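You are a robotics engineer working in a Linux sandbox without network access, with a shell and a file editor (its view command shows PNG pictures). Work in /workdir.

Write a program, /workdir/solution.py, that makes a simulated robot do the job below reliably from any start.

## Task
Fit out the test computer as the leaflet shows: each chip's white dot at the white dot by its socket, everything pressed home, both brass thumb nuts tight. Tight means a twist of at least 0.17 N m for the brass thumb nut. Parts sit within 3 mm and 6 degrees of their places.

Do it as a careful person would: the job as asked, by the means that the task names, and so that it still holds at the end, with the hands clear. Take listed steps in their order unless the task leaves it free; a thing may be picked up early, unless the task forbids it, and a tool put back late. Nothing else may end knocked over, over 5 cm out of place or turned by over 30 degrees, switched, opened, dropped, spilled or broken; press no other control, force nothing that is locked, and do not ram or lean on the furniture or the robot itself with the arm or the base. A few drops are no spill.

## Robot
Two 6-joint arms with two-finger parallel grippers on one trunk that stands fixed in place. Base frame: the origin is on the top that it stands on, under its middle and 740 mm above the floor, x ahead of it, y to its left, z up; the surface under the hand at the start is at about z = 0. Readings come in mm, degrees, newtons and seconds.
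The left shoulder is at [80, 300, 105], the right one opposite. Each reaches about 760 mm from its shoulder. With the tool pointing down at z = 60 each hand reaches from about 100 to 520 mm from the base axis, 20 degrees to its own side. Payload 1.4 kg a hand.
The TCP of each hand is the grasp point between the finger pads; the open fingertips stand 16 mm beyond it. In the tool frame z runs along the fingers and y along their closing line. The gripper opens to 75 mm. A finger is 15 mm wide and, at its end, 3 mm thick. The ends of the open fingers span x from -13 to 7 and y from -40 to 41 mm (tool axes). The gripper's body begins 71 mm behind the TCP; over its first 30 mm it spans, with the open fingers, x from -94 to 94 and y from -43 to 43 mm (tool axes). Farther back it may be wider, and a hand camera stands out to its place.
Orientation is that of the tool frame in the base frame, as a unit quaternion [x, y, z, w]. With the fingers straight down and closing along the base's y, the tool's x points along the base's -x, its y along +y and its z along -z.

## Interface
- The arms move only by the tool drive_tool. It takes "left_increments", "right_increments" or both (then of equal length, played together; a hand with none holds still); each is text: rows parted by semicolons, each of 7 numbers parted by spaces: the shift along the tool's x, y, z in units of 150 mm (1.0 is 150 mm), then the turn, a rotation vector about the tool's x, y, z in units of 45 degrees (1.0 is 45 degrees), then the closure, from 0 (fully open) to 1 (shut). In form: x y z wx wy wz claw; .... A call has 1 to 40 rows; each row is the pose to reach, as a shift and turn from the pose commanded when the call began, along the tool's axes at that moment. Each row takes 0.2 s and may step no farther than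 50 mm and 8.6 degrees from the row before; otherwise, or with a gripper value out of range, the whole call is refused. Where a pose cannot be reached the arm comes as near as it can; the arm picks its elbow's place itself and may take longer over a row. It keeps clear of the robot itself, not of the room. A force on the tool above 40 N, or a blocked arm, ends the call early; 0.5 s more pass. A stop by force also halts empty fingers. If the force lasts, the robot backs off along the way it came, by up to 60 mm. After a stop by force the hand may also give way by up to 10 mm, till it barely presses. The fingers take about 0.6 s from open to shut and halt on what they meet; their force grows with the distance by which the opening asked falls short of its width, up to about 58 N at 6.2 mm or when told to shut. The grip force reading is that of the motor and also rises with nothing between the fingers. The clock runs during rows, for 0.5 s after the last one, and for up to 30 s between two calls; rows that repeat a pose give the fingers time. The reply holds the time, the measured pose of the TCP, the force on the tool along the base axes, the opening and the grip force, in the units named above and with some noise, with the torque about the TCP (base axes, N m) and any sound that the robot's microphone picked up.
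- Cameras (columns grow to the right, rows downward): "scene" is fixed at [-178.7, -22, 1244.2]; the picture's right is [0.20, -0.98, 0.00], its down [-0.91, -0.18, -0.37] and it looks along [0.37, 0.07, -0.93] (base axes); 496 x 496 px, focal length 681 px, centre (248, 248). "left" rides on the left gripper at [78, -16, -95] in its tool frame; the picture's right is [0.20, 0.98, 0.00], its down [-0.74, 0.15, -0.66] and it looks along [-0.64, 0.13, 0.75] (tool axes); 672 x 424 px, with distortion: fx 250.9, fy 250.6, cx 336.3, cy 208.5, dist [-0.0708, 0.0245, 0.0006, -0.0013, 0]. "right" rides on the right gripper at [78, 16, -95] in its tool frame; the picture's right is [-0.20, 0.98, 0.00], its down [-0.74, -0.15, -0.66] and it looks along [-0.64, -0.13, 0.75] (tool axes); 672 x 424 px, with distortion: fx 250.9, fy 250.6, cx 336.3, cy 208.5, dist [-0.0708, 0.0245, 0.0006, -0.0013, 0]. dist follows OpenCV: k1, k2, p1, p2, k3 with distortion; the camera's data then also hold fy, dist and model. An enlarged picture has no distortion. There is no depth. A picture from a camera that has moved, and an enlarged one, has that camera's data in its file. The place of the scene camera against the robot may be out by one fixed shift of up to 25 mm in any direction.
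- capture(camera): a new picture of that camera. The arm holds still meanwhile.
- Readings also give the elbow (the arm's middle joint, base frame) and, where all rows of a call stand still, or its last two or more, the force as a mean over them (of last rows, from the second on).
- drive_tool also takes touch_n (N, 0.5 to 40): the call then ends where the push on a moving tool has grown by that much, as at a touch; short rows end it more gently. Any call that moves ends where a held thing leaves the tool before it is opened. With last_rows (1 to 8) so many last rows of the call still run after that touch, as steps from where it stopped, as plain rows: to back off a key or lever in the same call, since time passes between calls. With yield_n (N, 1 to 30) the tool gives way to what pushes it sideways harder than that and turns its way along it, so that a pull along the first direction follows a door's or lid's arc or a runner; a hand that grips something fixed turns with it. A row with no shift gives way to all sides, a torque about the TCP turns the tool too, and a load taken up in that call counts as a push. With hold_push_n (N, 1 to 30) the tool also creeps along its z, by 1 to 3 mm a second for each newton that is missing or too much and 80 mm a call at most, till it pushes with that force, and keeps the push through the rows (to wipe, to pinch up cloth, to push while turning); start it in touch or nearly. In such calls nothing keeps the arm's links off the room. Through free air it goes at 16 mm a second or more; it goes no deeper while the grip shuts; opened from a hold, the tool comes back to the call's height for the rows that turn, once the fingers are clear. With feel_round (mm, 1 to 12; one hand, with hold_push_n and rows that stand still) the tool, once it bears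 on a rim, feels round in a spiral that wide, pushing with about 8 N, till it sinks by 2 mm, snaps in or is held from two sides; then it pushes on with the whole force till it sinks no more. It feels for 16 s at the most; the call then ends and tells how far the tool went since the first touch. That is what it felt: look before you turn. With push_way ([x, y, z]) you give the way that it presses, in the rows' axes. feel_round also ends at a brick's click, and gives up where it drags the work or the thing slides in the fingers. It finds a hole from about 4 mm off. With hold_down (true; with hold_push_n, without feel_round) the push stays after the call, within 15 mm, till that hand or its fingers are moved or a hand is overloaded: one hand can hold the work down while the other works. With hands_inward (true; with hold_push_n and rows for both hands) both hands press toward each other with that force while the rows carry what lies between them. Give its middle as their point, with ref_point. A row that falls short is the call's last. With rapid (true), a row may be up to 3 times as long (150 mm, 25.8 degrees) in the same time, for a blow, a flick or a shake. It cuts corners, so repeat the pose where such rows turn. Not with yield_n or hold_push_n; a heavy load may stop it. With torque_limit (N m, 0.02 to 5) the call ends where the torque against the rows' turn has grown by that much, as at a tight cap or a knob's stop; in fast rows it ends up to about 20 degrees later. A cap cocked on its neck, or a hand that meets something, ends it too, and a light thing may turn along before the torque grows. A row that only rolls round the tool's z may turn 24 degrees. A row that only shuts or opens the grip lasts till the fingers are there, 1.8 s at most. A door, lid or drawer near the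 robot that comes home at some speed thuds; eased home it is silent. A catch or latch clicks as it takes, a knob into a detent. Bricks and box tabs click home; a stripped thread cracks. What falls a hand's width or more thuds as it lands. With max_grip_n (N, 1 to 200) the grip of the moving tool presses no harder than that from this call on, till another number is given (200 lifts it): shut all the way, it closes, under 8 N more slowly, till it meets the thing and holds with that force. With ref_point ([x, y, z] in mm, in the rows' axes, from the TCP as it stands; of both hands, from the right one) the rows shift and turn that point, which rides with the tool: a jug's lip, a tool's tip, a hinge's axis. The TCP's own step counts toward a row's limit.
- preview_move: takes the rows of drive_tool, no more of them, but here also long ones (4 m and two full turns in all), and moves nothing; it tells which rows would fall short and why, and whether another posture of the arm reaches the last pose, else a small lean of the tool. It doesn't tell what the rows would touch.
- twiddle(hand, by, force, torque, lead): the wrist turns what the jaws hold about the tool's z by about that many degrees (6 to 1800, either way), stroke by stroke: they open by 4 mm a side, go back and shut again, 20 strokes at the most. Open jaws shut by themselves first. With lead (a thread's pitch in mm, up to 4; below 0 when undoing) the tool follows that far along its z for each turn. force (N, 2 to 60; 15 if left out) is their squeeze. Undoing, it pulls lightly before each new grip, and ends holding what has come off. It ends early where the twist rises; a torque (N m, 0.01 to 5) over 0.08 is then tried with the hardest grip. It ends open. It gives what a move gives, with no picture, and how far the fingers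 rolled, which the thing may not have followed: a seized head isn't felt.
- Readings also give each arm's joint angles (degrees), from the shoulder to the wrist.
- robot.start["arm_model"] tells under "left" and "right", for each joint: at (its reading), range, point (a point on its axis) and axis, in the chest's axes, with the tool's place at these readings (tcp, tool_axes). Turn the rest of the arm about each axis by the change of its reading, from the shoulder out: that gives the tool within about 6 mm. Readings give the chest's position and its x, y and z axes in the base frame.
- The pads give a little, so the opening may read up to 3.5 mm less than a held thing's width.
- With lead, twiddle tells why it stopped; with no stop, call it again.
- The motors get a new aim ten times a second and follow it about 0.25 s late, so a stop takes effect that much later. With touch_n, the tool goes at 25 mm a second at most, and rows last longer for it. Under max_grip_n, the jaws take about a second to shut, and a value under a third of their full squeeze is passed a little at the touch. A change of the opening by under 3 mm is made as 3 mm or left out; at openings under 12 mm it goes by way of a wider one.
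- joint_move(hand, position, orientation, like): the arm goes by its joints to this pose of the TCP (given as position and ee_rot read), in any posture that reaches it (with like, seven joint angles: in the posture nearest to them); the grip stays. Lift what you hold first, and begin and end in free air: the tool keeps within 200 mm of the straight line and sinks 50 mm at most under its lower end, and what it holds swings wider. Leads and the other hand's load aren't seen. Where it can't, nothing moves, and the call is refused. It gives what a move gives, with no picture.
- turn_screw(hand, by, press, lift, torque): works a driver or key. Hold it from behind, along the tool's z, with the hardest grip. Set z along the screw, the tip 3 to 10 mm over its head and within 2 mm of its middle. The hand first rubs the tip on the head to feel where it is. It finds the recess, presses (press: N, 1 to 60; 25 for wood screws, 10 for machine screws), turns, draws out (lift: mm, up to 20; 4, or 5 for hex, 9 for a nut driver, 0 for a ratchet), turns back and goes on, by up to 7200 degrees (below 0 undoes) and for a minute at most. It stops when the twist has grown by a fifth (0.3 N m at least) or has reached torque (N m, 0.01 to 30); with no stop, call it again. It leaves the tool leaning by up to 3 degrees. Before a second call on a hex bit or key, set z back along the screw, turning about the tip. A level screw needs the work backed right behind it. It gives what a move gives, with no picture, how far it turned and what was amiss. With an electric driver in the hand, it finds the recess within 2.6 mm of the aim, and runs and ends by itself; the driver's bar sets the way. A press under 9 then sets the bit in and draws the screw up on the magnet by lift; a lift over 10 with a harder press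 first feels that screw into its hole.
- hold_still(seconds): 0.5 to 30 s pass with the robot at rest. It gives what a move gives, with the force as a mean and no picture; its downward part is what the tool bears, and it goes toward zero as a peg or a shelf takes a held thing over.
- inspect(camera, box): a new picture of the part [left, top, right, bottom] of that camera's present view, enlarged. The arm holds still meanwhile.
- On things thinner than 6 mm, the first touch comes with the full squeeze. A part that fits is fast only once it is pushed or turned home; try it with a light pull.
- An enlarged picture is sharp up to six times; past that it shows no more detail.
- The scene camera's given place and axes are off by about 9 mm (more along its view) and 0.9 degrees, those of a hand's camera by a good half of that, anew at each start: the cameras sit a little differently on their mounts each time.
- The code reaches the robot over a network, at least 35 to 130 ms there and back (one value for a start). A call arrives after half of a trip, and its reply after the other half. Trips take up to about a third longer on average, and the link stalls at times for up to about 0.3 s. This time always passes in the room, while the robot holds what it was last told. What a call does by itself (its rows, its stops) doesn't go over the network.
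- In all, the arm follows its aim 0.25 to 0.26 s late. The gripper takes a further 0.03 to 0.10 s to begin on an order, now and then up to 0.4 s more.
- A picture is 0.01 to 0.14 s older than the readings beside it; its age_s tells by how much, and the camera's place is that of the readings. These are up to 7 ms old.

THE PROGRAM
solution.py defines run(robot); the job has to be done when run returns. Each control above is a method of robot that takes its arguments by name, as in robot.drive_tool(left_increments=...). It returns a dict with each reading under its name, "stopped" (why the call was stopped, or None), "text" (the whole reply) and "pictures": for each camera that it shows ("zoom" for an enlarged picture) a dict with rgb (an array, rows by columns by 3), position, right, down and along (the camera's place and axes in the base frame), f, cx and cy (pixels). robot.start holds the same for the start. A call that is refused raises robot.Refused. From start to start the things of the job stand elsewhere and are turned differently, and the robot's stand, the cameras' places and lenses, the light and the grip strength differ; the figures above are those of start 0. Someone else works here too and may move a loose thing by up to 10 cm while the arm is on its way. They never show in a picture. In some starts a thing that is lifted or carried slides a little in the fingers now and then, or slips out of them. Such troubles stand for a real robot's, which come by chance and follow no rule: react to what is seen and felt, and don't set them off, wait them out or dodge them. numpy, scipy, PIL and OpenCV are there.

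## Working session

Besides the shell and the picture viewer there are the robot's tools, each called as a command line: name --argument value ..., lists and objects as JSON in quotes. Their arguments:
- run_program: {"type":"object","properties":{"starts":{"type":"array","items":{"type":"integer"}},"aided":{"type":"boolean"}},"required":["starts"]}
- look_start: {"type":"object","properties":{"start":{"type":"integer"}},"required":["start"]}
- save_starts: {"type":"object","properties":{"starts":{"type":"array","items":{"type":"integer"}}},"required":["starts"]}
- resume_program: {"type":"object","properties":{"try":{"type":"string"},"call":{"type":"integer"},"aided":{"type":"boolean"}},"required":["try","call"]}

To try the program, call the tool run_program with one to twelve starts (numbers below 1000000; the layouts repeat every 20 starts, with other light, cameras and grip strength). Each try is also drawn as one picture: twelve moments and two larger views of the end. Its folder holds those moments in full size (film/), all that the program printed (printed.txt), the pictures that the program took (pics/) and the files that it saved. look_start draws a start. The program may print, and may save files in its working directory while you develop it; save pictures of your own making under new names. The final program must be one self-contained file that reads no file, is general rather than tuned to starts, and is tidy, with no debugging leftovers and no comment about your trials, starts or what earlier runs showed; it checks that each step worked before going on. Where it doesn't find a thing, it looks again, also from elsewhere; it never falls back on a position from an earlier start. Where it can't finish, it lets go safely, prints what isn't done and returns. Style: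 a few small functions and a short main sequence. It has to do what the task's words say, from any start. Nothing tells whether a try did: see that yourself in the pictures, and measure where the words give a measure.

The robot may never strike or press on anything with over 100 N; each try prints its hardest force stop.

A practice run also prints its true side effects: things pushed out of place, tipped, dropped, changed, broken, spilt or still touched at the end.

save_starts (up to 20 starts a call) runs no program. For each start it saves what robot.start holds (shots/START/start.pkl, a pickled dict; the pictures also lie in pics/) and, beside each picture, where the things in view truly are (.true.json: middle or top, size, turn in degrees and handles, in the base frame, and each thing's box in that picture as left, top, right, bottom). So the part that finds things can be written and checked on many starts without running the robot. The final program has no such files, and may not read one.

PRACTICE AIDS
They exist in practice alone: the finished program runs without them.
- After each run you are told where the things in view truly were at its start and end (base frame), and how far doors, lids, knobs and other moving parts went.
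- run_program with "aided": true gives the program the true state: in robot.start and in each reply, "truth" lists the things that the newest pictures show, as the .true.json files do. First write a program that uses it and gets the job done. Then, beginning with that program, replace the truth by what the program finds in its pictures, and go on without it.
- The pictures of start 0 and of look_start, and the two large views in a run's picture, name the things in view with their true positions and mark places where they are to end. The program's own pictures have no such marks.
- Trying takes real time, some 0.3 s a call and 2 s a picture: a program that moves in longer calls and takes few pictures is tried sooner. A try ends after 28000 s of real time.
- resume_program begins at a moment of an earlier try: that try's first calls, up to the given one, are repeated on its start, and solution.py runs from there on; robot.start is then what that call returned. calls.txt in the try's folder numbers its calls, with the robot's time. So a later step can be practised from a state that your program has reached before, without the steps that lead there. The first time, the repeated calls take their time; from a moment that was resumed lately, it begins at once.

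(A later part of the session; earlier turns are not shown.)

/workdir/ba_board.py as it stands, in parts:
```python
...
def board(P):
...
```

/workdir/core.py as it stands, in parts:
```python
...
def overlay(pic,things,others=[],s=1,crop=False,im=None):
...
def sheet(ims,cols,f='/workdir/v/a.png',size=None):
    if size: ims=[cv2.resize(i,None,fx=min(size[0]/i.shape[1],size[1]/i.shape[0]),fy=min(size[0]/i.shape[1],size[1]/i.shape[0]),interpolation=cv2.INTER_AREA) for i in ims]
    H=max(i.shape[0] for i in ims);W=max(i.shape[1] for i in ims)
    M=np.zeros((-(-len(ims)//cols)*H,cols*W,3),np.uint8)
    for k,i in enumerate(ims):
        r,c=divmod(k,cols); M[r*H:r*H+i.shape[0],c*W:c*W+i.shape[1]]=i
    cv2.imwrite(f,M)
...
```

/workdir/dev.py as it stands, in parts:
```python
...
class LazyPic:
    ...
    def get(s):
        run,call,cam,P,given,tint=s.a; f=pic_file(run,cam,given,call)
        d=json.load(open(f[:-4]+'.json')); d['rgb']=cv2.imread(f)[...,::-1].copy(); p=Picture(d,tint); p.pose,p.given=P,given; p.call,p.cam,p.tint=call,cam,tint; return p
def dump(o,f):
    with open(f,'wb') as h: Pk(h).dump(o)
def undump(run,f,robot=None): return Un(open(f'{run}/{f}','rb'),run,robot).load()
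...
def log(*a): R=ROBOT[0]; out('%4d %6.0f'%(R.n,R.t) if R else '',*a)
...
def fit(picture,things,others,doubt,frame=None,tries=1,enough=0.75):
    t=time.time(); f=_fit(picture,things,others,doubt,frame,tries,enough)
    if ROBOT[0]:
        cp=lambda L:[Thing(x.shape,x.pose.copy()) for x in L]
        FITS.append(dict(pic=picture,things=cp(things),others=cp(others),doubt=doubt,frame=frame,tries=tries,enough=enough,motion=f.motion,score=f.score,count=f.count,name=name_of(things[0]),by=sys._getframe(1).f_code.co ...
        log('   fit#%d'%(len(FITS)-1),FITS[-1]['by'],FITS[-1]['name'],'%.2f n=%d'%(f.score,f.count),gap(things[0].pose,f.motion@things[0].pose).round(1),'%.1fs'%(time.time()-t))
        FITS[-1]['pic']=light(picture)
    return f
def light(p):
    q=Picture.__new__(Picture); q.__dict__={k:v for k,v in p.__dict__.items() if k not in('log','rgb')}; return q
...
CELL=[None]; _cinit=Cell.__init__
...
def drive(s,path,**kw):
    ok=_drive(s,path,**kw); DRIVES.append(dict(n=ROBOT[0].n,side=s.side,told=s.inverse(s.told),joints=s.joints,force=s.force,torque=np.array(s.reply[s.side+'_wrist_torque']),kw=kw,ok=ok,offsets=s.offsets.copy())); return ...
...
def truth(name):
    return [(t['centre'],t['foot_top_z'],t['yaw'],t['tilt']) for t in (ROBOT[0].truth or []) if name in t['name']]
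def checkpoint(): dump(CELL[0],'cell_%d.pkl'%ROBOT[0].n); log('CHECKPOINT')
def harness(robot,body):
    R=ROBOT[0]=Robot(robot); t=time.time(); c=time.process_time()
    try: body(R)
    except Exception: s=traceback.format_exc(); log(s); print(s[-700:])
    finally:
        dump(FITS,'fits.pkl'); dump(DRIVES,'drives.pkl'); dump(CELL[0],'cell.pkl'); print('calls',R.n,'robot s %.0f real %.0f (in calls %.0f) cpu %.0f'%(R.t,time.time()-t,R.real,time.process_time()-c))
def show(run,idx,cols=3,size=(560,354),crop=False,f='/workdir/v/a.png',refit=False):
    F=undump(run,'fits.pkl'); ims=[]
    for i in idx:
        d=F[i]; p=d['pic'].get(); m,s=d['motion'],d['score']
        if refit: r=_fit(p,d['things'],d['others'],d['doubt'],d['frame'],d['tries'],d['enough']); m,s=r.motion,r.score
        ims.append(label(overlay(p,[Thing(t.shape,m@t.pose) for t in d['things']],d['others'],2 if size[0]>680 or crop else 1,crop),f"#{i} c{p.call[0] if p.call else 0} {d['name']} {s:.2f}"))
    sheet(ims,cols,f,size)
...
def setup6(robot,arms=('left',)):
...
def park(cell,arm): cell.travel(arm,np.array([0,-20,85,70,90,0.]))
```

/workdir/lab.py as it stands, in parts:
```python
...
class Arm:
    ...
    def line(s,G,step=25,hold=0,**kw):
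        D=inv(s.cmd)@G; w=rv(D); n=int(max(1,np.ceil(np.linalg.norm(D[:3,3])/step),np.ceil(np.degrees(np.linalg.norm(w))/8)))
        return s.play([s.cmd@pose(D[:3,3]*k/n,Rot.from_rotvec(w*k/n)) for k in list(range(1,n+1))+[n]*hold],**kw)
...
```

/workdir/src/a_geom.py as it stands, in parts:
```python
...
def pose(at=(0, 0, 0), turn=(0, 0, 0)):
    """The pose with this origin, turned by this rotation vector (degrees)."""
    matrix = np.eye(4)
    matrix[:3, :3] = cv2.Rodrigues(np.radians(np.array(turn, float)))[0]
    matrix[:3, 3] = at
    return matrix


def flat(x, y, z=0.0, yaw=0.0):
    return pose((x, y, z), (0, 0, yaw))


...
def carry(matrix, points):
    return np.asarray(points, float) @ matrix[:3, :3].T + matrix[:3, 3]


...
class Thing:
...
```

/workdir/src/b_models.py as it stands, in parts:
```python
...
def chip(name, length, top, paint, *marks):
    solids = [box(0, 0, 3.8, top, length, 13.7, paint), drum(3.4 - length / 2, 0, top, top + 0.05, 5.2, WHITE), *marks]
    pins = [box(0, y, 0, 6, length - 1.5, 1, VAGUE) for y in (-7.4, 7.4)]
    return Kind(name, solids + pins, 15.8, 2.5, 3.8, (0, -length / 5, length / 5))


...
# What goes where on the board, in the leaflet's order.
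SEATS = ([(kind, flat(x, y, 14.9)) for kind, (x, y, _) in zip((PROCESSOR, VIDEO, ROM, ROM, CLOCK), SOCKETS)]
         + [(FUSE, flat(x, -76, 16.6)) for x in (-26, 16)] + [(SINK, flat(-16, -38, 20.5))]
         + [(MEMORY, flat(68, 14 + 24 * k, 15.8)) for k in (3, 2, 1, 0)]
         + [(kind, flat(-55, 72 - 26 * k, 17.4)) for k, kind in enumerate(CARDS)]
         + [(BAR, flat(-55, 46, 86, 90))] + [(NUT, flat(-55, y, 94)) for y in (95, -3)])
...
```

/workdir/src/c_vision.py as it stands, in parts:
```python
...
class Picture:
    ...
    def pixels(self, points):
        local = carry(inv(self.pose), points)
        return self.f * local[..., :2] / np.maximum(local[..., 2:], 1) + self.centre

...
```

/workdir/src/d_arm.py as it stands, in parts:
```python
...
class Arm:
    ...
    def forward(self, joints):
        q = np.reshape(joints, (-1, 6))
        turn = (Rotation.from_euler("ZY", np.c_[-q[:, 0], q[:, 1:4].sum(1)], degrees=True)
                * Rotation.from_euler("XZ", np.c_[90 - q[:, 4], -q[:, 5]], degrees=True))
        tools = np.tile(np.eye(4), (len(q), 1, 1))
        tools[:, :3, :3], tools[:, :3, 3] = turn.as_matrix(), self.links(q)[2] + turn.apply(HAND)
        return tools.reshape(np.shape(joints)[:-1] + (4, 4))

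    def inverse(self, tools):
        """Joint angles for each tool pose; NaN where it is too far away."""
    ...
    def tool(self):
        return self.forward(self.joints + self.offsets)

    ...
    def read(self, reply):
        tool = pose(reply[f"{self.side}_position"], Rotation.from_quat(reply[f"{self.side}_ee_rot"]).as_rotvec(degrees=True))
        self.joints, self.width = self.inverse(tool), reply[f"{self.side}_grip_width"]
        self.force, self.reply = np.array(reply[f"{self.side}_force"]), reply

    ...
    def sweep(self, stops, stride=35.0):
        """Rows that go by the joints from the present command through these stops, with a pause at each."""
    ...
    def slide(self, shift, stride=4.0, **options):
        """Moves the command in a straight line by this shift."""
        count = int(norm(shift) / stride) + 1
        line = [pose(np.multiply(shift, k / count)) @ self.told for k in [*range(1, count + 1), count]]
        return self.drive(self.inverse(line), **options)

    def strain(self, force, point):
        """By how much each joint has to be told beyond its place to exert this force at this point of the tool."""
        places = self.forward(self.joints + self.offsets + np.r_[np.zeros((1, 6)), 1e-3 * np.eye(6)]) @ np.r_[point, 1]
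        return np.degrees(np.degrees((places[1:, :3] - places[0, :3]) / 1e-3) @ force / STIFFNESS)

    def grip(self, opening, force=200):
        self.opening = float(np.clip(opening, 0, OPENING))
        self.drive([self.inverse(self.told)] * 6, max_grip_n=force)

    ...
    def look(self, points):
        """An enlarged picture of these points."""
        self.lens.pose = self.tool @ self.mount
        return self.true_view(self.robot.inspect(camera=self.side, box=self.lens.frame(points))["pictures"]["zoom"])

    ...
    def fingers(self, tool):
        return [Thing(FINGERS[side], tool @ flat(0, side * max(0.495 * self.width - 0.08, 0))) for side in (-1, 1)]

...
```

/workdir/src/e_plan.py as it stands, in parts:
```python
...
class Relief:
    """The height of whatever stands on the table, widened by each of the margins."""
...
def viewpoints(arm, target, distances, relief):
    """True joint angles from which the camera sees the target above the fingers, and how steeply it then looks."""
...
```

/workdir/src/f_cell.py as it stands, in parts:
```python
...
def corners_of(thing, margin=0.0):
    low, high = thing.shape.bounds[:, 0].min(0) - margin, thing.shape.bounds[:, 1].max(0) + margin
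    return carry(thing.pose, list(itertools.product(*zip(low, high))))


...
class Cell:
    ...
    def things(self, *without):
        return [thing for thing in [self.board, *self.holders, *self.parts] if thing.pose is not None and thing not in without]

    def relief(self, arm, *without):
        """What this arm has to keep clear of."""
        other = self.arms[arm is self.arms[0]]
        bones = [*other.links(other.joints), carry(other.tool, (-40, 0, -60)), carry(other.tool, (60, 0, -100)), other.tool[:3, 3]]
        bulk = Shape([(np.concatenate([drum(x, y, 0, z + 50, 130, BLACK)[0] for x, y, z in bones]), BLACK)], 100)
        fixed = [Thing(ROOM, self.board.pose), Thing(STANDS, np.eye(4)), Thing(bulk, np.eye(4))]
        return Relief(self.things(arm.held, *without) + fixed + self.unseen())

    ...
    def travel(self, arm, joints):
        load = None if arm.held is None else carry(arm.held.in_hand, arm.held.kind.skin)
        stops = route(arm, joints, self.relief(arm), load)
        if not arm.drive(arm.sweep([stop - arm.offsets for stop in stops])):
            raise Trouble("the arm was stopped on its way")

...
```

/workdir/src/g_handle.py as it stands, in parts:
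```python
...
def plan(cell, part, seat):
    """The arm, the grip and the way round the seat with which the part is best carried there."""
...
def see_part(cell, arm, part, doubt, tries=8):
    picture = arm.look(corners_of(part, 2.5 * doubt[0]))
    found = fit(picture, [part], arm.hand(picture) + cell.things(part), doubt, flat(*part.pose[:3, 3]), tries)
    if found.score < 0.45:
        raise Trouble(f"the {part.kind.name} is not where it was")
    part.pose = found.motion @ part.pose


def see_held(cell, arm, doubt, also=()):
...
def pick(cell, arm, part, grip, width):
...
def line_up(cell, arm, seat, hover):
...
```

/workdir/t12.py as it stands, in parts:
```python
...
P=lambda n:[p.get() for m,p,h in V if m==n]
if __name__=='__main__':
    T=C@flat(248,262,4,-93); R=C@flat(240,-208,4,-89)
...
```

```bash
cd /workdir; grep -v 'fit#' runs/019_start6/log.txt | cut -c1-420
```

```text
  40     84 miss [ -1.66  -2.24 -13.23   0.44   0.45  -0.08] in hand [   0.46   -0.1    17.26   -0.06 -179.83   -0.26]
  46     95 miss [ 0.76  0.67 -0.32 -0.17  0.28 -0.04] in hand [   0.5    -0.07   17.22   -0.37 -179.7    -0.06]
  49     99 miss [-0.23 -0.16 -0.32 -0.19  0.04 -0.07] in hand [   0.54   -0.07   17.17   -0.39 -179.66   -0.1 ]
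  53    105 after [ 0.22 -2.14 -5.81 -1.75 -0.15  0.23] [([207.0, 300.0, 16.0], [12.0, 20.0], 87.0, 0), ([277.0, -16.0, 21.0], [17.0, 25.0], -90.0, 0)]
  56    111 CHECKPOINT
  57    112 push 0 [ 0.  0.  0.  0. -0.  0.] [ 0.4 -0.7  2.2] [0.03, 0.03, 0.03]
  58    114 push 4 [-0.2  -0.2  -0.49  0.    0.16 -0.  ] [ 2.  -2.3  6.9] [0.0, 0.02, 0.01]
  59    115 push 8 [-0.2  -0.6  -0.89  0.01  0.32 -0.  ] [-0.8  0.5 10. ] [-0.02, -0.02, -0.01]
  60    116 push 12 [-0.41 -0.59 -1.29  0.01  0.32 -0.  ] [-0.2 -1.4 12.4] [-0.01, 0.06, -0.02]
  61    118 push 16 [-1.32 -0.89 -2.49  0.01  0.33 -0.08] [ 1.2  0.9 16.5] [-0.07, 0.02, 0.03]
  62    119 push 20 [-1.11 -0.69 -2.88  0.01  0.48 -0.16] [-1.2  0.6 18.9] [0.0, -0.05, 0.03]
  63    121 push 25 [-1.72 -0.69 -3.56 -0.15  0.49 -0.17] [ 0.2 -0.7 24.6] [0.04, 0.12, 0.0]
  64    122 push 30 [-2.22  0.41 -4.87  0.01  0.65 -0.16] [-1.7  0.8 27.3] [-0.06, -0.02, 0.04]
  65    123 push 35 [-3.14  1.14 -9.02  0.67  1.12 -0.15] [-0.1  0.5 30.9] [-0.13, -0.02, 0.03]
  66    126 relaxed [-0.1  -0.2  -0.98 -0.16  0.16 -0.09] [-0.3  1.2  2.5]
  69    130 pressed [ 0.33 -2.25 -4.56 -2.05  0.03  0.37] [([207.0, 300.0, 16.0], [12.0, 20.0], 87.0, 0), ([277.0, -16.0, 20.0], [16.0, 24.0], -90.0, 0)]
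  81    157 miss [ -2.32   1.35 -13.34   0.09   0.2   -0.55] in hand [  0.09  -0.19  18.13   1.49 179.89  -1.58]
  83    160 miss [-0.23 -0.61 -0.26  0.42  0.29  0.02] in hand [ -0.04  -0.19  18.21   1.44 179.67  -1.34]
  86    164 miss [ 0.32  0.46 -0.32 -0.04 -0.22  0.25] in hand [ -0.09  -0.16  18.28   1.45 179.63  -1.22]
  89    168 miss [-0.04  0.38  0.38  0.14  0.13 -0.05] in hand [ -0.14  -0.16  18.38   1.39 179.64  -1.12]
  93    174 after [ 0.8  -1.89 -5.09 -2.04  0.11 -0.35] [([277.0, 46.0, 21.0], [17.0, 25.0], -90.0, 0)]
  97    182 CHECKPOINT
  98    184 push 0 [-0.1  0.   0.   0.   0.   0. ] [-0.4 -1.7  2. ] [-0.01, -0.01, -0.01]
  99    185 push 4 [-0.3  -0.2  -0.39 -0.08  0.08  0.08] [-0.7  1.2  4.3] [-0.01, 0.0, -0.01]
 100    186 push 8 [-0.5  -0.3  -0.67 -0.15  0.33  0.  ] [-1.2  0.4  9.1] [0.0, -0.04, 0.01]
 101    187 push 12 [-0.6  -0.41 -0.97 -0.24  0.25 -0.  ] [-0.1 -1.3 13.4] [-0.04, -0.03, 0.01]
 102    188 push 16 [-0.8  -0.4  -1.18 -0.07  0.41  0.  ] [ 0.6 -0.9 17.1] [-0.04, 0.07, -0.03]
 103    189 push 20 [-1.21 -0.8  -2.47 -0.06  0.57  0.  ] [-2.1  2.1 18.2] [-0.04, -0.03, -0.03]
 104    191 push 25 [-1.42 -0.9  -2.77 -0.06  0.57  0.  ] [-0.4  0.1 24.3] [-0.09, 0.01, -0.03]
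 105    192 push 30 [-2.42  0.62 -4.59  0.27  0.88 -0.15] [-1.2  0.4 28.4] [-0.05, -0.04, 0.04]
 106    194 push 35 [-3.54  1.03 -7.61  0.52  1.12  0.01] [ 0.8 -2.  31.4] [0.01, 0.04, 0.01]
 107    196 relaxed [-0.49  0.49 -0.67 -0.16  0.17  0.08] [ 0.9 -2.1  0.5]
 110    200 pressed [ 0.38 -2.6  -4.36 -2.4  -0.05 -0.21] [([277.0, 46.0, 20.0], [16.0, 24.0], -90.0, 0)]
```

```bash
cd /workdir; grep 'fit#' runs/019_start6/log.txt | tail -28 | cut -c1-150; cat > t15.py <<'E'
from dev import *
run='runs/019_start6'; F=undump(run,'fits.pkl'); cell=undump(run,'cell.pkl'); ims=[]
idx=[i for i,d in enumerate(F) if d['by']=='see_part'][-5:]
for i,(kind,si) in ((idx[0],(ROM,2)),(idx[-1],(VIDEO,1))):
    d=F[i]; p=d['pic'].get(); hand=d['others'][:3]
    th=Thing(kind.shape,cell.board.pose@flat(*SEATS[si][1][:2,3],16.2))
    f=fit(p,[cell.board],hand+[th],(1.5,1.5,1.5,.4,.4,.4),p.pose,4); print(i,gap(cell.board.pose,f.motion@cell.board.pose),f.score); p.pose=inv(f.motion)@p.pose
    im=overlay(p,[th],hand+[cell.board],4); im=overlay(p,[cell.board],hand+[th],4,im=im)
    c=(p.pixels(th.pose[:3,3]+(0,0,5))*4).astype(int); ims.append(im[max(c[1]-430,0):c[1]+430,c[0]-330:c[0]+330])
sheet(ims,2)
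E
python t15.py
```

```text
  22     47    fit#12 sight_board BOARD 0.82 n=693 [ 0.5  0.6 -0.8  0.1  0.1  0.2] 0.1s
  24     49    fit#13 sight_board BOARD 0.87 n=828 [-2.1  1.9  2.2  0.3  0.2 -0.5] 0.1s
  26     54    fit#14 sight_board BOARD 0.82 n=626 [-0.9 -2.2 -0.3 -0.6  0.2  0.1] 0.1s
  28     62    fit#15 sight_board BOARD 0.78 n=741 [ 1.3 -3.9  2.7 -0.4 -0.4  0.2] 0.1s
  31     69    fit#16 see_part ROM 0.89 n=144 [-1.7  1.2 -0.2  1.4 -0.1 -0.1] 0.0s
  34     73    fit#17 see_part ROM 0.80 n=144 [ 0.  -0.3  0.2  0.4 -0.1 -0. ] 0.0s
  38     80    fit#18 see_held ROM 0.79 n=144 [-0.2 -0.6  1.1  0.5  0.2 -0.2] 0.0s
  40     84    fit#19 see_held BOARD 0.78 n=698 [-0.5 -0.7  1.  -0.1 -0.1 -0.1] 0.1s
  40     84    fit#20 see_held ROM 0.80 n=140 [ 0.1  0.   0.1 -0.3 -0.1  0.2] 0.0s
  46     95    fit#21 see_held BOARD 0.77 n=604 [ 0.2  0.3  1.4 -0.1 -0.1  0. ] 0.1s
  46     95    fit#22 see_held ROM 0.87 n=135 [ 0.   0.   0.   0.1 -0.1  0.2] 0.0s
  49     99    fit#23 see_held BOARD 0.77 n=619 [ 0.3 -0.1  1.4 -0.1 -0.1 -0.1] 0.1s
  49     99    fit#24 see_held ROM 0.87 n=135 [-0.   0.   0.1  0.   0.   0. ] 0.0s
  53    105    fit#25 see_part ROM 0.93 n=141 [-0.5  2.  -2.3  1.6  0.2 -0.3] 0.0s
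  69    130    fit#26 see_part ROM 0.96 n=137 [-0.1  0.1 -1.2  0.3 -0.2 -0.1] 0.0s
  72    139    fit#27 see_part video chip 0.75 n=113 [-2.5 -3.  -1.  -1.7  0.1 -1. ] 0.0s
  75    144    fit#28 see_part video chip 0.75 n=113 [-0.2 -0.7 -0.1 -0.  -0.   0. ] 0.0s
  79    150    fit#29 see_held video chip 0.77 n=104 [0.4 0.8 0.4 0.1 0.9 0.7] 0.0s
  81    157    fit#30 see_held BOARD 0.87 n=586 [ 0.1  0.2  0.3 -0.1 -0.1 -0.1] 0.1s
  81    157    fit#31 see_held video chip 0.70 n=89 [ 0.1 -0.1 -0.1 -0.1 -0.1  0.2] 0.1s
  83    160    fit#32 see_held BOARD 0.83 n=455 [-0.4 -0.1  0.1  0.   0.2 -0.2] 0.1s
  83    160    fit#33 see_held video chip 0.80 n=74 [-0.  -0.1 -0.1 -0.2  0.2 -0. ] 0.0s
  86    164    fit#34 see_held BOARD 0.84 n=451 [-0.1 -0.1 -0.  -0.1  0.  -0.1] 0.1s
  86    164    fit#35 see_held video chip 0.84 n=85 [ 0.  -0.  -0.1 -0.   0.1  0. ] 0.0s
  89    168    fit#36 see_held BOARD 0.82 n=461 [-0.3  0.3  0.1  0.1  0.2 -0.1] 0.1s
  89    168    fit#37 see_held video chip 0.79 n=73 [-0.  -0.1 -0.1  0.   0.1 -0. ] 0.0s
  93    174    fit#38 see_part video chip 0.94 n=110 [-0.8  2.3 -2.3  2.2  0.   0.3] 0.0s
 110    200    fit#39 see_part video chip 0.94 n=112 [ 0.4  0.7 -0.7  0.4  0.2 -0.1] 0.0s
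26 [ 0.14  0.56  1.33 -0.04 -0.16 -0.12] 0.7772150561414991
39 [ 0.06  0.66  0.46 -0.12 -0.06 -0.1 ] 0.8256716964149641
```

View /workdir/v/a.png

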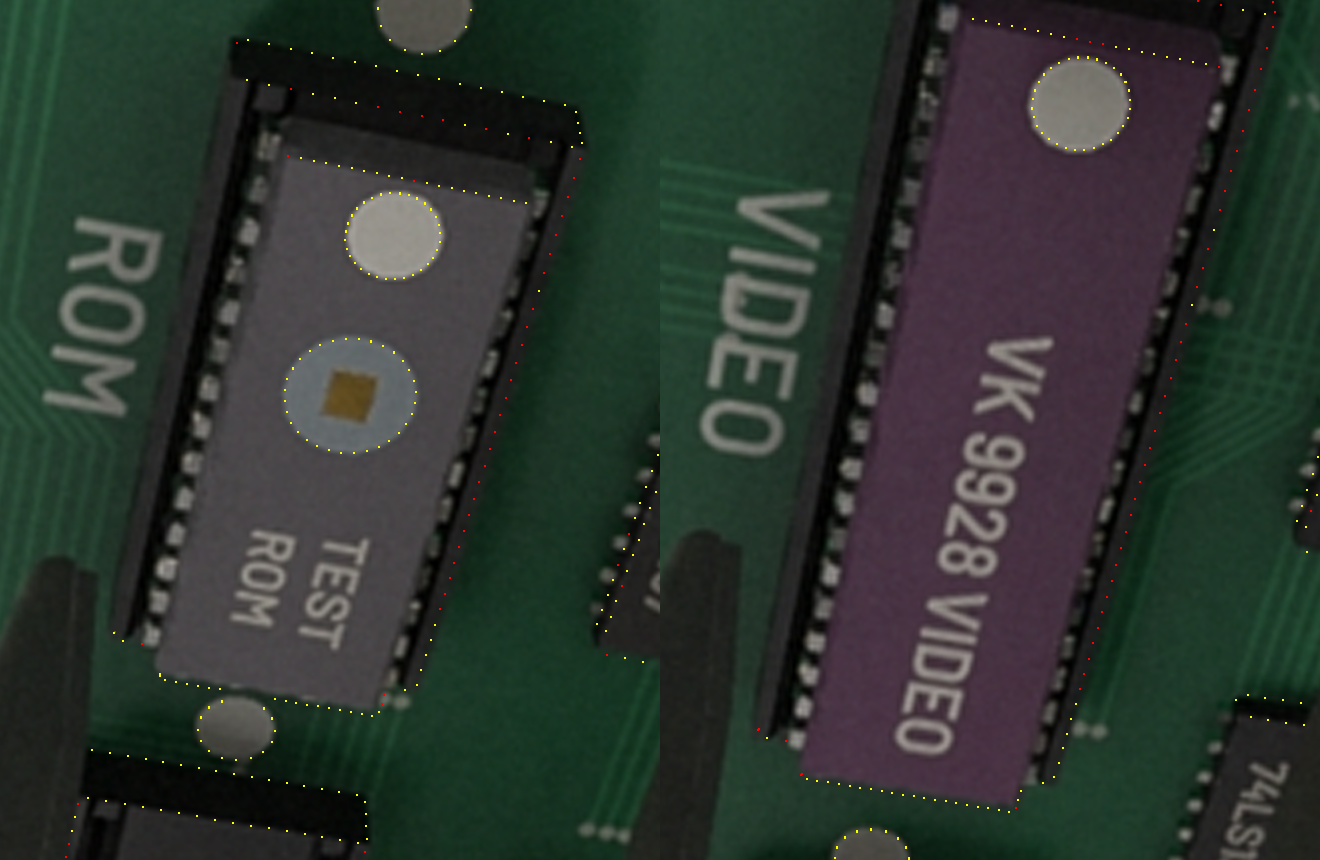

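```bash
cd /workdir; python - <<'E'
s=open('src/b_models.py').read()
s=s.replace("solids = [box(0, 0, 3.8, top, length, 13.7, paint)","solids = [box(0, 0, 2.5, top, length, 13.7, paint)").replace("15.8, 2.5, 3.8, (0,","15.8, 3, 2.5, (0,").replace("flat(x, y, 14.9)","flat(x, y, 16.2)")
open('src/b_models.py','w').write(s)
s=open('dev.py').read()
s=s.replace("def harness(robot,body):","""def resume(robot,run,n):
    run='/workdir/runs/'+run; robot.n=n; cell=CELL[0]=undump(run,'cell_%d.pkl'%n,robot)
    for a in cell.arms: a.read(robot.start)
    return cell
def side_view(cell,arm,name):
    other=cell.arms[arm is cell.arms[0]]; part=arm.held
    T=flat(270,-110 if arm.side=='right' else 110,135)@pose(turn=(0,170,0)); cell.travel(arm,arm.inverse(T)); part.pose=arm.tool@part.in_hand
    target=carry(part.pose,(0,0,part.kind.height/3)); J,st=viewpoints(other,target,(190,230),cell.relief(other)); C=other.forward(J)@other.mount
    k=np.argmax(abs((C[:,:3,3]-target)@part.pose[:3,1])/norm(C[:,:3,3]-target,axis=1)-norm(C[:,:3,3]-target,axis=1)/1000)
    cell.travel(other,J[k]); p=other.look(corners_of(part,20)); dump((light(p),part,arm.fingers(arm.tool)),name+'.pkl'); park(cell,other)
def harness(robot,body):""")
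open('dev.py','w').write(s)
E
cat > solution.py <<'E'
import sys; sys.path.insert(0,'/workdir')
from dev import *
def body(robot):
    cell=setup6(robot,('left','right')); checkpoint()
    for pi,si,name in ((14,8,'memory'),(15,12,'red')):
        part=cell.parts[pi]; seat=cell.board.pose@SEATS[si][1]; arm,grip,w,seat=plan(cell,part,seat); log('PLAN',part.kind.name,arm.side,gap(np.eye(4),grip))
        pick(cell,arm,part,grip,w); arm.grip(0,50); log('width',arm.width); checkpoint()
        side_view(cell,arm,name)
        line_up(cell,arm,seat,part.kind.depth+3); around=carry(seat, list(itertools.product((-45, 45), (-30, 30), (0,)))); z0=arm.tool; checkpoint()
        for k in range(5):
            arm.slide((0,0,-3)); log('down',gap(z0,arm.tool),arm.force,truth(name)[-1:])
        q0=arm.inverse(arm.told)
        for n in (4,8,12,16,20,25,30):
            arm.drive(arm.sweep([q0+arm.strain((0,0,-n),part.in_hand[:3,3])],4)); log('push',n,gap(z0,arm.tool),arm.force,arm.reply[arm.side+'_wrist_torque'])
        arm.drive(arm.sweep([q0],10)); log('relaxed',gap(z0,arm.tool),arm.force)
        see_held(cell,arm,(1,0.5,2.5,1,3,1),around); log('left',gap(part.pose,seat),truth(name))
        arm.grip(w+12); arm.slide((0,0,30)); arm.held=None
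        see_part(cell,arm,part,(1,1,2,1,1,1)); log('pressed',gap(part.pose,seat),truth(name))
def run(robot): harness(robot,body)
E
```

```text
(no output)
```

run_program --starts '[6]' --aided true

```text
start 6: the program ran to its end; ended at 157 s after 68 calls; force stops 0; side effects: pc ram is still touched; picture: runs/020_start6/film.png
truly, at the start (base frame, mm): card clamp bar middle [451.0, 63.0, 4.0], turned 2.0 degrees; processor chip middle [203.0, 226.0, 16.0], turned -93.0 degrees; video chip middle [295.0, 262.0, 16.0], turned 87.0 degrees; test rom chip middle [207.0, 300.0, 16.0], turned 87.0 degrees; test rom chip middle [251.0, 290.0, 16.0], turned -93.0 degrees; clock chip middle [248.0, 222.0, 18.0], turned -93.0 degrees; heat sink middle [459.0, 330.0, 6.0], turned 49.0 degrees; blade fuse middle [147.0, 27.0, 3.0], turned 143.0 degrees; blade fuse middle [151.0, 112.0, 3.0], turned 65.0 degrees; memory module middle [146.0, -208.0, 20.0], turned -89.0 degrees; memory module middle [174.0, -208.0, 20.0], turned -89.0 degrees; memory module middle [202.0, -208.0, 20.0], turned -89.0 degrees; memory module middle [230.0, -208.0, 20.0], turned -89.0 degrees; blue plug-in card middle [300.0, -207.0, 41.0], turned -89.0 degrees; yellow plug-in card middle [334.0, -207.0, 41.0], turned -89.0 degrees; red plug-in card middle [266.0, -207.0, 41.0], turned -89.0 degrees
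truly, at the end (base frame, mm): card clamp bar middle [451.0, 63.0, 4.0], turned 2.0 degrees; processor chip middle [203.0, 226.0, 16.0], turned -93.0 degrees; video chip middle [295.0, 262.0, 16.0], turned 87.0 degrees; test rom chip middle [207.0, 300.0, 16.0], turned 87.0 degrees; test rom chip middle [251.0, 290.0, 16.0], turned -93.0 degrees; clock chip middle [248.0, 222.0, 18.0], turned -93.0 degrees; heat sink middle [459.0, 330.0, 6.0], turned 49.0 degrees; blade fuse middle [147.0, 27.0, 3.0], turned 143.0 degrees; blade fuse middle [151.0, 112.0, 3.0], turned 65.0 degrees; memory module middle [146.0, -208.0, 20.0], turned -89.0 degrees; memory module middle [174.0, -208.0, 20.0], turned -89.0 degrees; memory module middle [202.0, -208.0, 20.0], turned -89.0 degrees; memory module middle [270.0, -104.0, 123.0], turned -179.0 degrees; blue plug-in card middle [300.0, -207.0, 41.0], turned -89.0 degrees; yellow plug-in card middle [334.0, -207.0, 41.0], turned -89.0 degrees; red plug-in card middle [266.0, -207.0, 41.0], turned -89.0 degrees
ine 8, in body
    side_view(cell,arm,name)
    ~~~~~~~~~^^^^^^^^^^^^^^^
  File "/workdir/dev.py", line 101, in side_view
    k=np.argmax(abs((C[:,:3,3]-target)@part.pose[:3,1])/norm(C[:,:3,3]-target,axis=1)-norm(C[:,:3,3]-target,axis=1)/1000)
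    return _wrapfunc(a, 'argmax', axis=axis, out=out, **kwds)
    return bound(*args, **kwds)
ValueError: attempt to get argmax of an empty sequence

calls 68 robot s 157 real 67 (in calls 48) cpu 19
```

```bash
cd /workdir; grep -v 'sight_' runs/020_start6/log.txt | cut -c1-320
```

```text
   0      0    fit#0 find_board BOARD 0.76 n=430 [ 0.8 -2.3  0.  -0.  -0.   0.6] 0.1s
   3      5    fit#1 find_board BOARD 0.84 n=486 [-0.1 -1.6 -8.9  0.7 -0.7 -1.7] 0.1s
  32     74    fit#16 find_board BOARD 0.78 n=662 [ -6.7 -14.2  14.8   2.4   0.1   2.1] 0.1s
  56    133 CHECKPOINT
  56    133 PLAN memory module right [  -1.    0.   27. -180.    0.    0.]
  59    139    fit#30 see_part memory module 0.58 n=115 [-2.6 -4.1 -0.8 -1.1 -0.2 -1.2] 0.4s
  61    142    fit#31 see_part memory module 0.55 n=196 [ 0.8  0.3 -0.4 -0.6 -0.4  1.3] 0.4s
  66    151    fit#32 see_held memory module 0.60 n=135 [-0.7  0.   0.4 -0.5  4.   0.6] 0.3s
  67    153 width 2.8
  67    153 CHECKPOINT
  68    157 Traceback (most recent call last):
  File "/workdir/dev.py", line 105, in harness
    try: body(R)
         ~~~~^^^
  File "solution.py", line 8, in body
    side_view(cell,arm,name)
    ~~~~~~~~~^^^^^^^^^^^^^^^
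  File "/workdir/dev.py", line 101, in side_view
    k=np.argmax(abs((C[:,:3,3]-target)@part.pose[:3,1])/norm(C[:,:3,3]-target,axis=1)-norm(C[:,:3,3]-target,axis=1)/1000)
    return _wrapfunc(a, 'argmax', axis=axis, out=out, **kwds)
    return bound(*args, **kwds)
ValueError: attempt to get argmax of an empty sequence
```

```bash
cd /workdir; python - <<'E'
s=open('dev.py').read()
s=s.replace("(190,230),cell.relief(other))","(260,),Relief(cell.things(part)+[Thing(ROOM,cell.board.pose)]))").replace("cell.travel(other,J[k]); p=","home=other.inverse(other.told); other.drive(other.sweep([J[k]-other.offsets])); p=").replace("name+'.pkl'); park(cell,other)","name+'.pkl'); other.drive(other.sweep([home]))")
open('dev.py','w').write(s)
s=open('solution.py').read()
s=s.replace("cell=setup6(robot,('left','right')); checkpoint()","cell=resume(robot,'020_start6',56)")
open('solution.py','w').write(s)
E
```

```text
(no output)
```

resume_program --try "runs/020_start6" --call 56 --aided true

```text
start 6: the program ran to its end; ended at 241 s after 62 calls; force stops 0; side effects: none; picture: runs/021_start6/film.png
truly, at the start (base frame, mm): card clamp bar middle [451.0, 63.0, 4.0], turned 2.0 degrees; processor chip middle [203.0, 226.0, 16.0], turned -93.0 degrees; video chip middle [295.0, 262.0, 16.0], turned 87.0 degrees; test rom chip middle [207.0, 300.0, 16.0], turned 87.0 degrees; test rom chip middle [251.0, 290.0, 16.0], turned -93.0 degrees; clock chip middle [248.0, 222.0, 18.0], turned -93.0 degrees; heat sink middle [459.0, 330.0, 6.0], turned 49.0 degrees; blade fuse middle [147.0, 27.0, 3.0], turned 143.0 degrees; blade fuse middle [151.0, 112.0, 3.0], turned 65.0 degrees; memory module middle [146.0, -208.0, 20.0], turned -89.0 degrees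; memory module middle [174.0, -208.0, 20.0], turned -89.0 degrees; memory module middle [202.0, -208.0, 20.0], turned -89.0 degrees; memory module middle [230.0, -208.0, 20.0], turned -89.0 degrees; blue plug-in card middle [300.0, -207.0, 41.0], turned -89.0 degrees; yellow plug-in card middle [334.0, -207.0, 41.0], turned -89.0 degrees; red plug-in card middle [266.0, -207.0, 41.0], turned -89.0 degrees
truly, at the end (base frame, mm): card clamp bar middle [451.0, 63.0, 4.0], turned 2.0 degrees; processor chip middle [203.0, 226.0, 16.0], turned -93.0 degrees; video chip middle [295.0, 262.0, 16.0], turned 87.0 degrees; test rom chip middle [207.0, 300.0, 16.0], turned 87.0 degrees; test rom chip middle [251.0, 290.0, 16.0], turned -93.0 degrees; clock chip middle [248.0, 222.0, 18.0], turned -93.0 degrees; heat sink middle [459.0, 330.0, 6.0], turned 49.0 degrees; blade fuse middle [147.0, 27.0, 3.0], turned 143.0 degrees; blade fuse middle [151.0, 112.0, 3.0], turned 65.0 degrees; memory module middle [146.0, -208.0, 20.0], turned -89.0 degrees; memory module middle [174.0, -208.0, 20.0], turned -89.0 degrees; memory module middle [202.0, -208.0, 20.0], turned -89.0 degrees; memory module middle [392.0, -46.0, 22.0], turned -90.0 degrees; blue plug-in card middle [300.0, -207.0, 41.0], turned -89.0 degrees; red plug-in card middle [266.0, -207.0, 41.0], turned -89.0 degrees; brass thumb nut middle [456.0, -52.0, 7.0], turned -144.0 degrees
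Traceback (most recent call last):
  File "/workdir/dev.py", line 105, in harness
    try: body(R)
         ~~~~^^^
  File "solution.py", line 18, in body
    see_part(cell,arm,part,(1,1,2,1,1,1)); log('pressed',gap(part.pose,seat),truth(name))
    ~~~~~~~~^^^^^^^^^^^^^^^^^^^^^^^^^^^^^
  File "/workdir/all.py", line 874, in see_part
core.Trouble: the memory module is not where it was

calls 118 robot s 241 real 52 (in calls 47) cpu 5
```

```bash
cd /workdir; ls runs | tail -2; grep -v 'sight_' runs/021*/log.txt | cut -c1-320
```

```text
020_start6
021_start6
  56      0 PLAN memory module right [  -1.    0.   27. -180.    0.    0.]
  59    140    fit#0 see_part memory module 0.54 n=127 [-3.7  5.5  0.3 -0.2 -0.   0.5] 0.5s
  62    144    fit#1 see_part memory module 0.50 n=178 [ 0.3  0.3 -0.   0.   0.1 -0.4] 0.4s
  66    151    fit#2 see_held memory module 0.50 n=136 [ 0.9 -0.6  0.6 -3.4 -0.2  0.7] 0.3s
  67    154 width 2.8
  67    154 CHECKPOINT
  69    162   REPLY drive_tool {} | None | left hand out of reach, approached as far as the arm can: row 17 (row 17: the arm would meet the other arm; short by 3.0 mm and 1.0 degrees) / left joints allow a turn about the tool's z of: [50.0, 0.0]
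  73    169    fit#3 see_held BOARD 0.85 n=803 [-0.3 -3.3 -2.7 -0.4  0.   0.1] 0.1s
  73    169    fit#4 see_held memory module 0.64 n=106 [ 0.1  0.1  0.   0.1 -0.  -0.1] 0.2s
  73    169 miss [ -0.43  -4.3  -14.61  -0.36   0.34   0.12] in hand [   1.47   -0.95   26.42 -179.66    0.85    5.21]
  78    178    fit#5 see_held BOARD 0.79 n=563 [-1.5 -2.8 -2.3 -0.5  0.1  0.2] 0.1s
  78    178    fit#6 see_held memory module 0.58 n=105 [ 0.   0.1 -0.   0.   0.1 -0.1] 0.2s
  78    178 miss [-1.49  0.91 -0.66 -0.14  0.14  0.1 ] in hand [   1.33   -0.98   26.46 -179.73    0.74    5.21]
  84    188    fit#7 see_held BOARD 0.78 n=543 [-2.5 -2.1 -2.4 -0.5  0.3  0.3] 0.1s
  84    188    fit#8 see_held memory module 0.58 n=106 [ 0.   0.1 -0.1  0.  -0.  -0. ] 0.2s
  84    188 miss [-1.44  0.25 -0.38 -0.05  0.27  0.08] in hand [   1.26   -1.01   26.6  -179.73    0.69    5.2 ]
  90    198    fit#9 see_held BOARD 0.79 n=541 [-2.8 -1.7 -2.2 -0.4  0.4  0.3] 0.1s
  90    198    fit#10 see_held memory module 0.55 n=107 [ 0.1  0.2 -0.   0.3 -0.1  0.1] 0.2s
  90    198 miss [-1.2   0.04 -0.33 -0.32  0.64 -0.32] in hand [   1.09   -1.07   26.64 -179.65    0.86    4.76]
  96    208    fit#11 see_held BOARD 0.78 n=523 [-3.3 -2.  -2.2 -0.4  0.4  0.3] 0.1s
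  96    208    fit#12 see_held memory module 0.61 n=105 [-0.   0.  -0.2 -0.1  0.   0.1] 0.2s
  96    208 miss [-1.51 -0.25 -0.15 -0.2   0.06 -0.07] in hand [   1.06   -1.05   26.8  -179.67    1.04    4.97]
 101    218 CHECKPOINT
 102    220 down [-0.01 -0.01  0.06  0.24 -0.41 -0.02] [4.5 1.9 3.4] [([401.0, -47.0, 36.0], [22.0, 50.0], -90.0, 2)]
 103    220 down [-0.11  0.28 -0.16  0.32 -0.49 -0.02] [3.5 1.7 3.9] [([401.0, -47.0, 36.0], [22.0, 50.0], -90.0, 3)]
 104    222 down [ 0.    0.48 -0.26  0.31 -0.66  0.05] [4.2 2.5 5.1] [([401.0, -47.0, 36.0], [22.0, 50.0], -90.0, 3)]
 105    222 down [ 0.01  0.57 -0.65  0.15 -0.99  0.13] [5.  4.2 7. ] [([401.0, -46.0, 36.0], [22.0, 50.0], -90.0, 2)]
 106    223 down [ 0.21  0.27 -1.02 -0.01 -1.15  0.05] [5.2 4.5 8.5] [([401.0, -46.0, 36.0], [22.0, 50.0], -90.0, 2)]
 107    225 push 4 [-0.21  0.16 -1.48  0.31 -1.64 -0.05] [2.3 1.5 9.5] [-0.38, 0.01, 0.06]
 108    226 push 8 [-0.41  0.84 -4.28  0.31 -1.48 -0.05] [ 0.3 -0.9 11.1] [0.04, -0.11, 0.12]
 109    228 push 12 [-0.51  1.13 -4.99  0.39 -1.4  -0.05] [ 2.2  1.  15.6] [-0.17, -0.04, 0.09]
 110    229 push 16 [-0.34  0.83 -5.58  0.39 -1.23 -0.12] [-1.6 -2.2 17.6] [-0.12, -0.15, 0.1]
 111    230 push 20 [-1.2   1.54 -6.08  0.39 -1.24 -0.04] [-0.3 -0.8 21.8] [-0.07, -0.13, 0.17]
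 112    232 push 25 [-2.05  0.64 -8.35  0.31 -0.67  0.05] [-0.8 -1.3 25.2] [-0.15, -0.17, 0.13]
 113    234 push 30 [ -2.69   0.13 -12.88  -0.    -0.18  -0.  ] [ 1.2 -0.1 29.3] [-0.3, -0.13, 0.14]
 114    236 relaxed [-0.34  0.34 -3.12  0.64 -1.31 -0.05] [-1.8 -2.6  3.4]
 115    236    fit#13 see_held BOARD 0.76 n=552 [-3.  -2.  -2.9 -0.4  0.5  0.2] 0.1s
 115    236    fit#14 see_held memory module 0.54 n=96 [ 0.1  0.3 -0.8 -1.7  0.3  0. ] 0.3s
 115    236 left [-1.17 -1.51 -5.9   1.41  1.17 -0.61] [([146.0, -208.0, 20.0], [7.0, 32.0], -89.0, 2), ([174.0, -208.0, 20.0], [7.0, 32.0], -89.0, 2), ([202.0, -208.0, 20.0], [7.0, 32.0], -89.0, 2), ([401.0, -46.0, 34.0], [22.0, 47.0], -90.0, 1)]
 118    241    fit#15 see_part memory module 0.20 n=122 [ 1.2  0.5  2.  -0.1  0.1 -0.3] 0.4s
 118    241 Traceback (most recent call last):
  File "/workdir/dev.py", line 105, in harness
    try: body(R)
         ~~~~^^^
  File "solution.py", line 18, in body
    see_part(cell,arm,part,(1,1,2,1,1,1)); log('pressed',gap(part.pose,seat),truth(name))
    ~~~~~~~~^^^^^^^^^^^^^^^^^^^^^^^^^^^^^
  File "/workdir/all.py", line 874, in see_part
core.Trouble: the memory module is not where it was
```

```bash
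cd /workdir; python -c "
from dev import *
show('runs/021_start6',[0,1,2,11,12,15],cols=2,size=(672,424))
p,part,fi=undump('runs/021_start6','memory.pkl'); p=p.get(); cv2.imwrite('v/b.png',cv2.resize(p.rgb[...,::-1],None,fx=2,fy=2,interpolation=cv2.INTER_CUBIC))"
```

```text
(no output)
```

View /workdir/v/a.png

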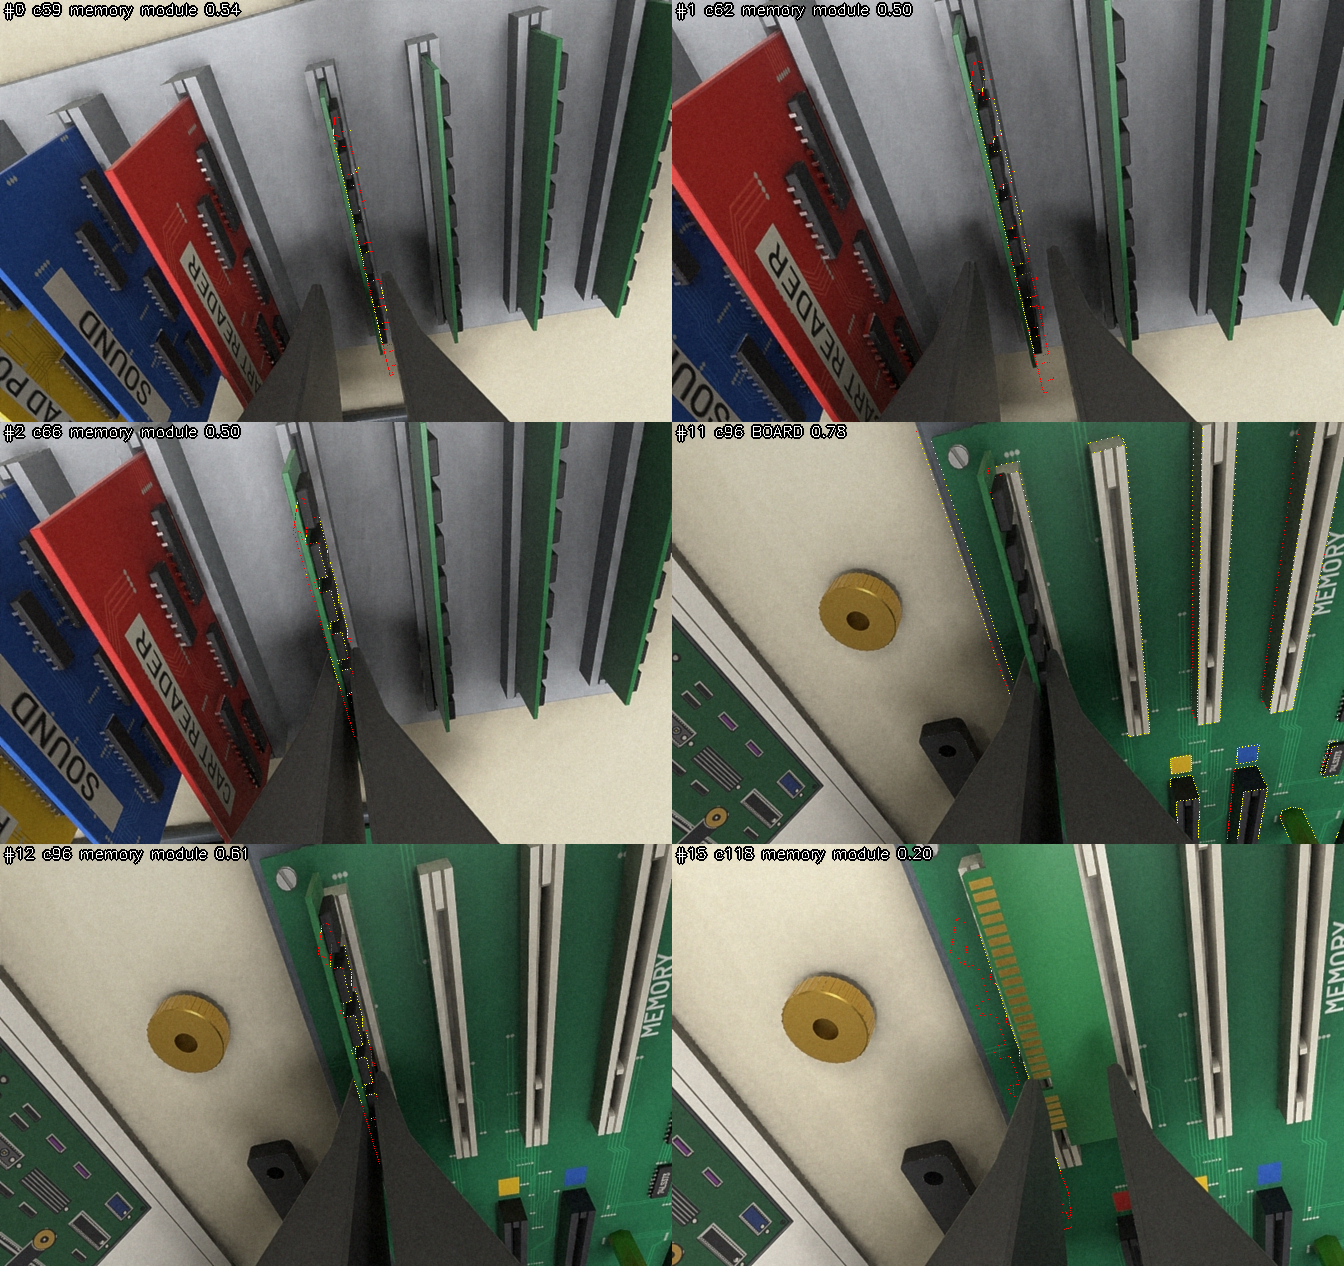

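View /workdir/v/b.png

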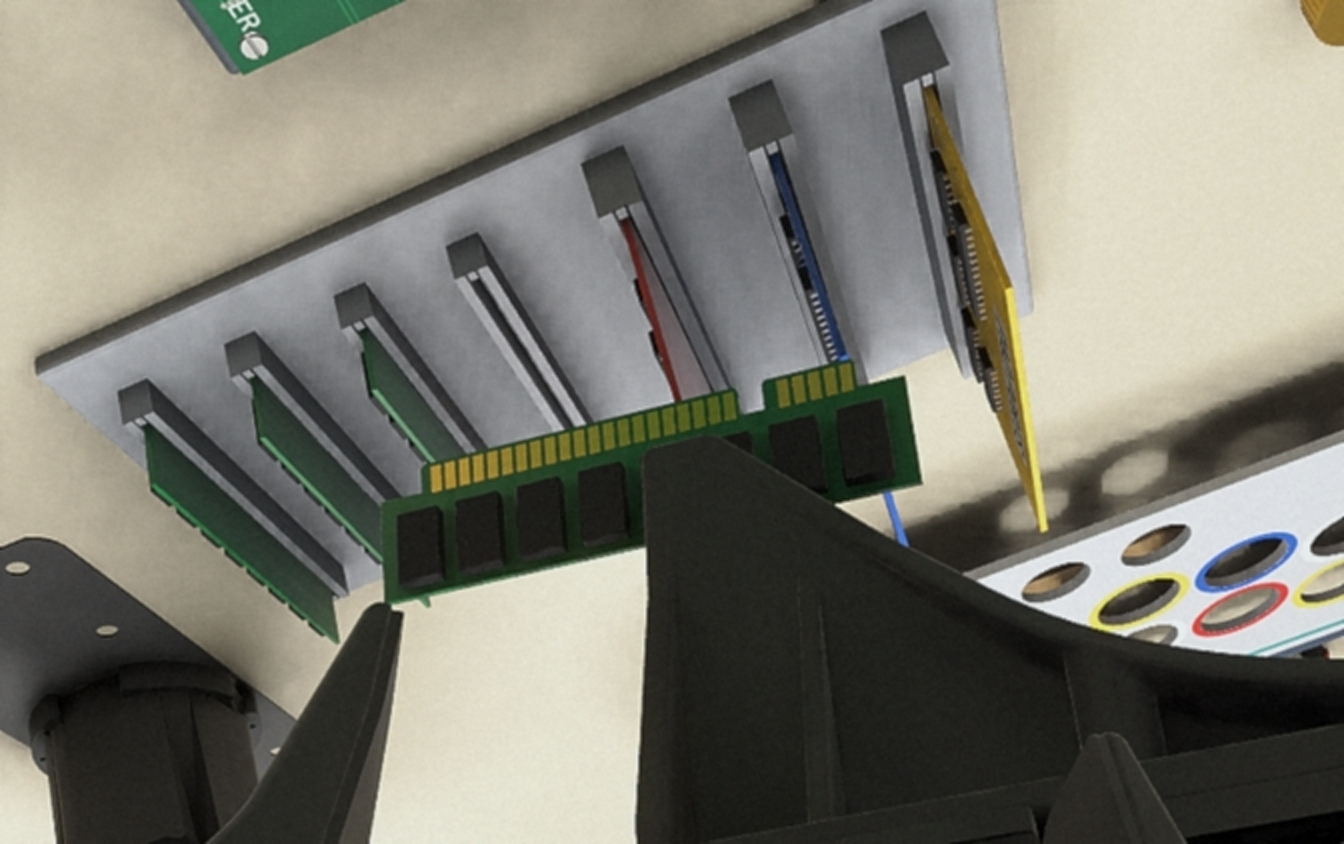

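```bash
cd /workdir; cat > t16.py <<'E'
from dev import *
def rectify(run,name,y,x0,x1,z0,z1,s=12,doubt=(8,8,8,3,3,3),fitit=True):
    p,part,fi=undump(run,name+'.pkl'); p=p.get()
    if fitit:
        f=fit(p,[part],[],doubt,None,60,2); print(f.score,gap(part.pose,f.motion@part.pose)); part.pose=f.motion@part.pose
    X,Z=np.meshgrid(np.arange(x0,x1,1/s),np.arange(z1,z0,-1/s)); px=p.pixels(carry(part.pose,np.stack([X,0*X+y,Z],-1)))
    im=cv2.remap(p.rgb[...,::-1],px.astype(np.float32),None,cv2.INTER_CUBIC); im=np.clip(im*1.6,0,255).astype(np.uint8)
    for x in range(x0,x1,5): cv2.line(im,((x-x0)*s,0),((x-x0)*s,8),(0,0,255)); x%10==0 and cv2.putText(im,str(x),((x-x0)*s-8,20),0,.4,(0,0,255))
    for z in range(z0,z1): cv2.line(im,(0,(z1-z)*s),(4+6*(z%5==0),(z1-z)*s),(0,0,255)); z%5==0 and cv2.putText(im,str(z),(12,(z1-z)*s+4),0,.4,(0,0,255))
    for x in range(x0,x1,5):
        for z in range(z0,z1,5): im[(z1-z)*s-1:(z1-z)*s+1,(x-x0)*s:(x-x0)*s+2]=(255,0,255)
    return im,overlay(p,[part],[],2)
if __name__=='__main__':
    a,b=rectify('runs/021_start6','memory',-0.65,-55,55,-5,30); sheet([a,b[300:720]],1)
E
python t16.py
```

```text
0.5577232843840942 [-2.82  0.7   0.15 -0.26 -3.98 -1.12]
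```

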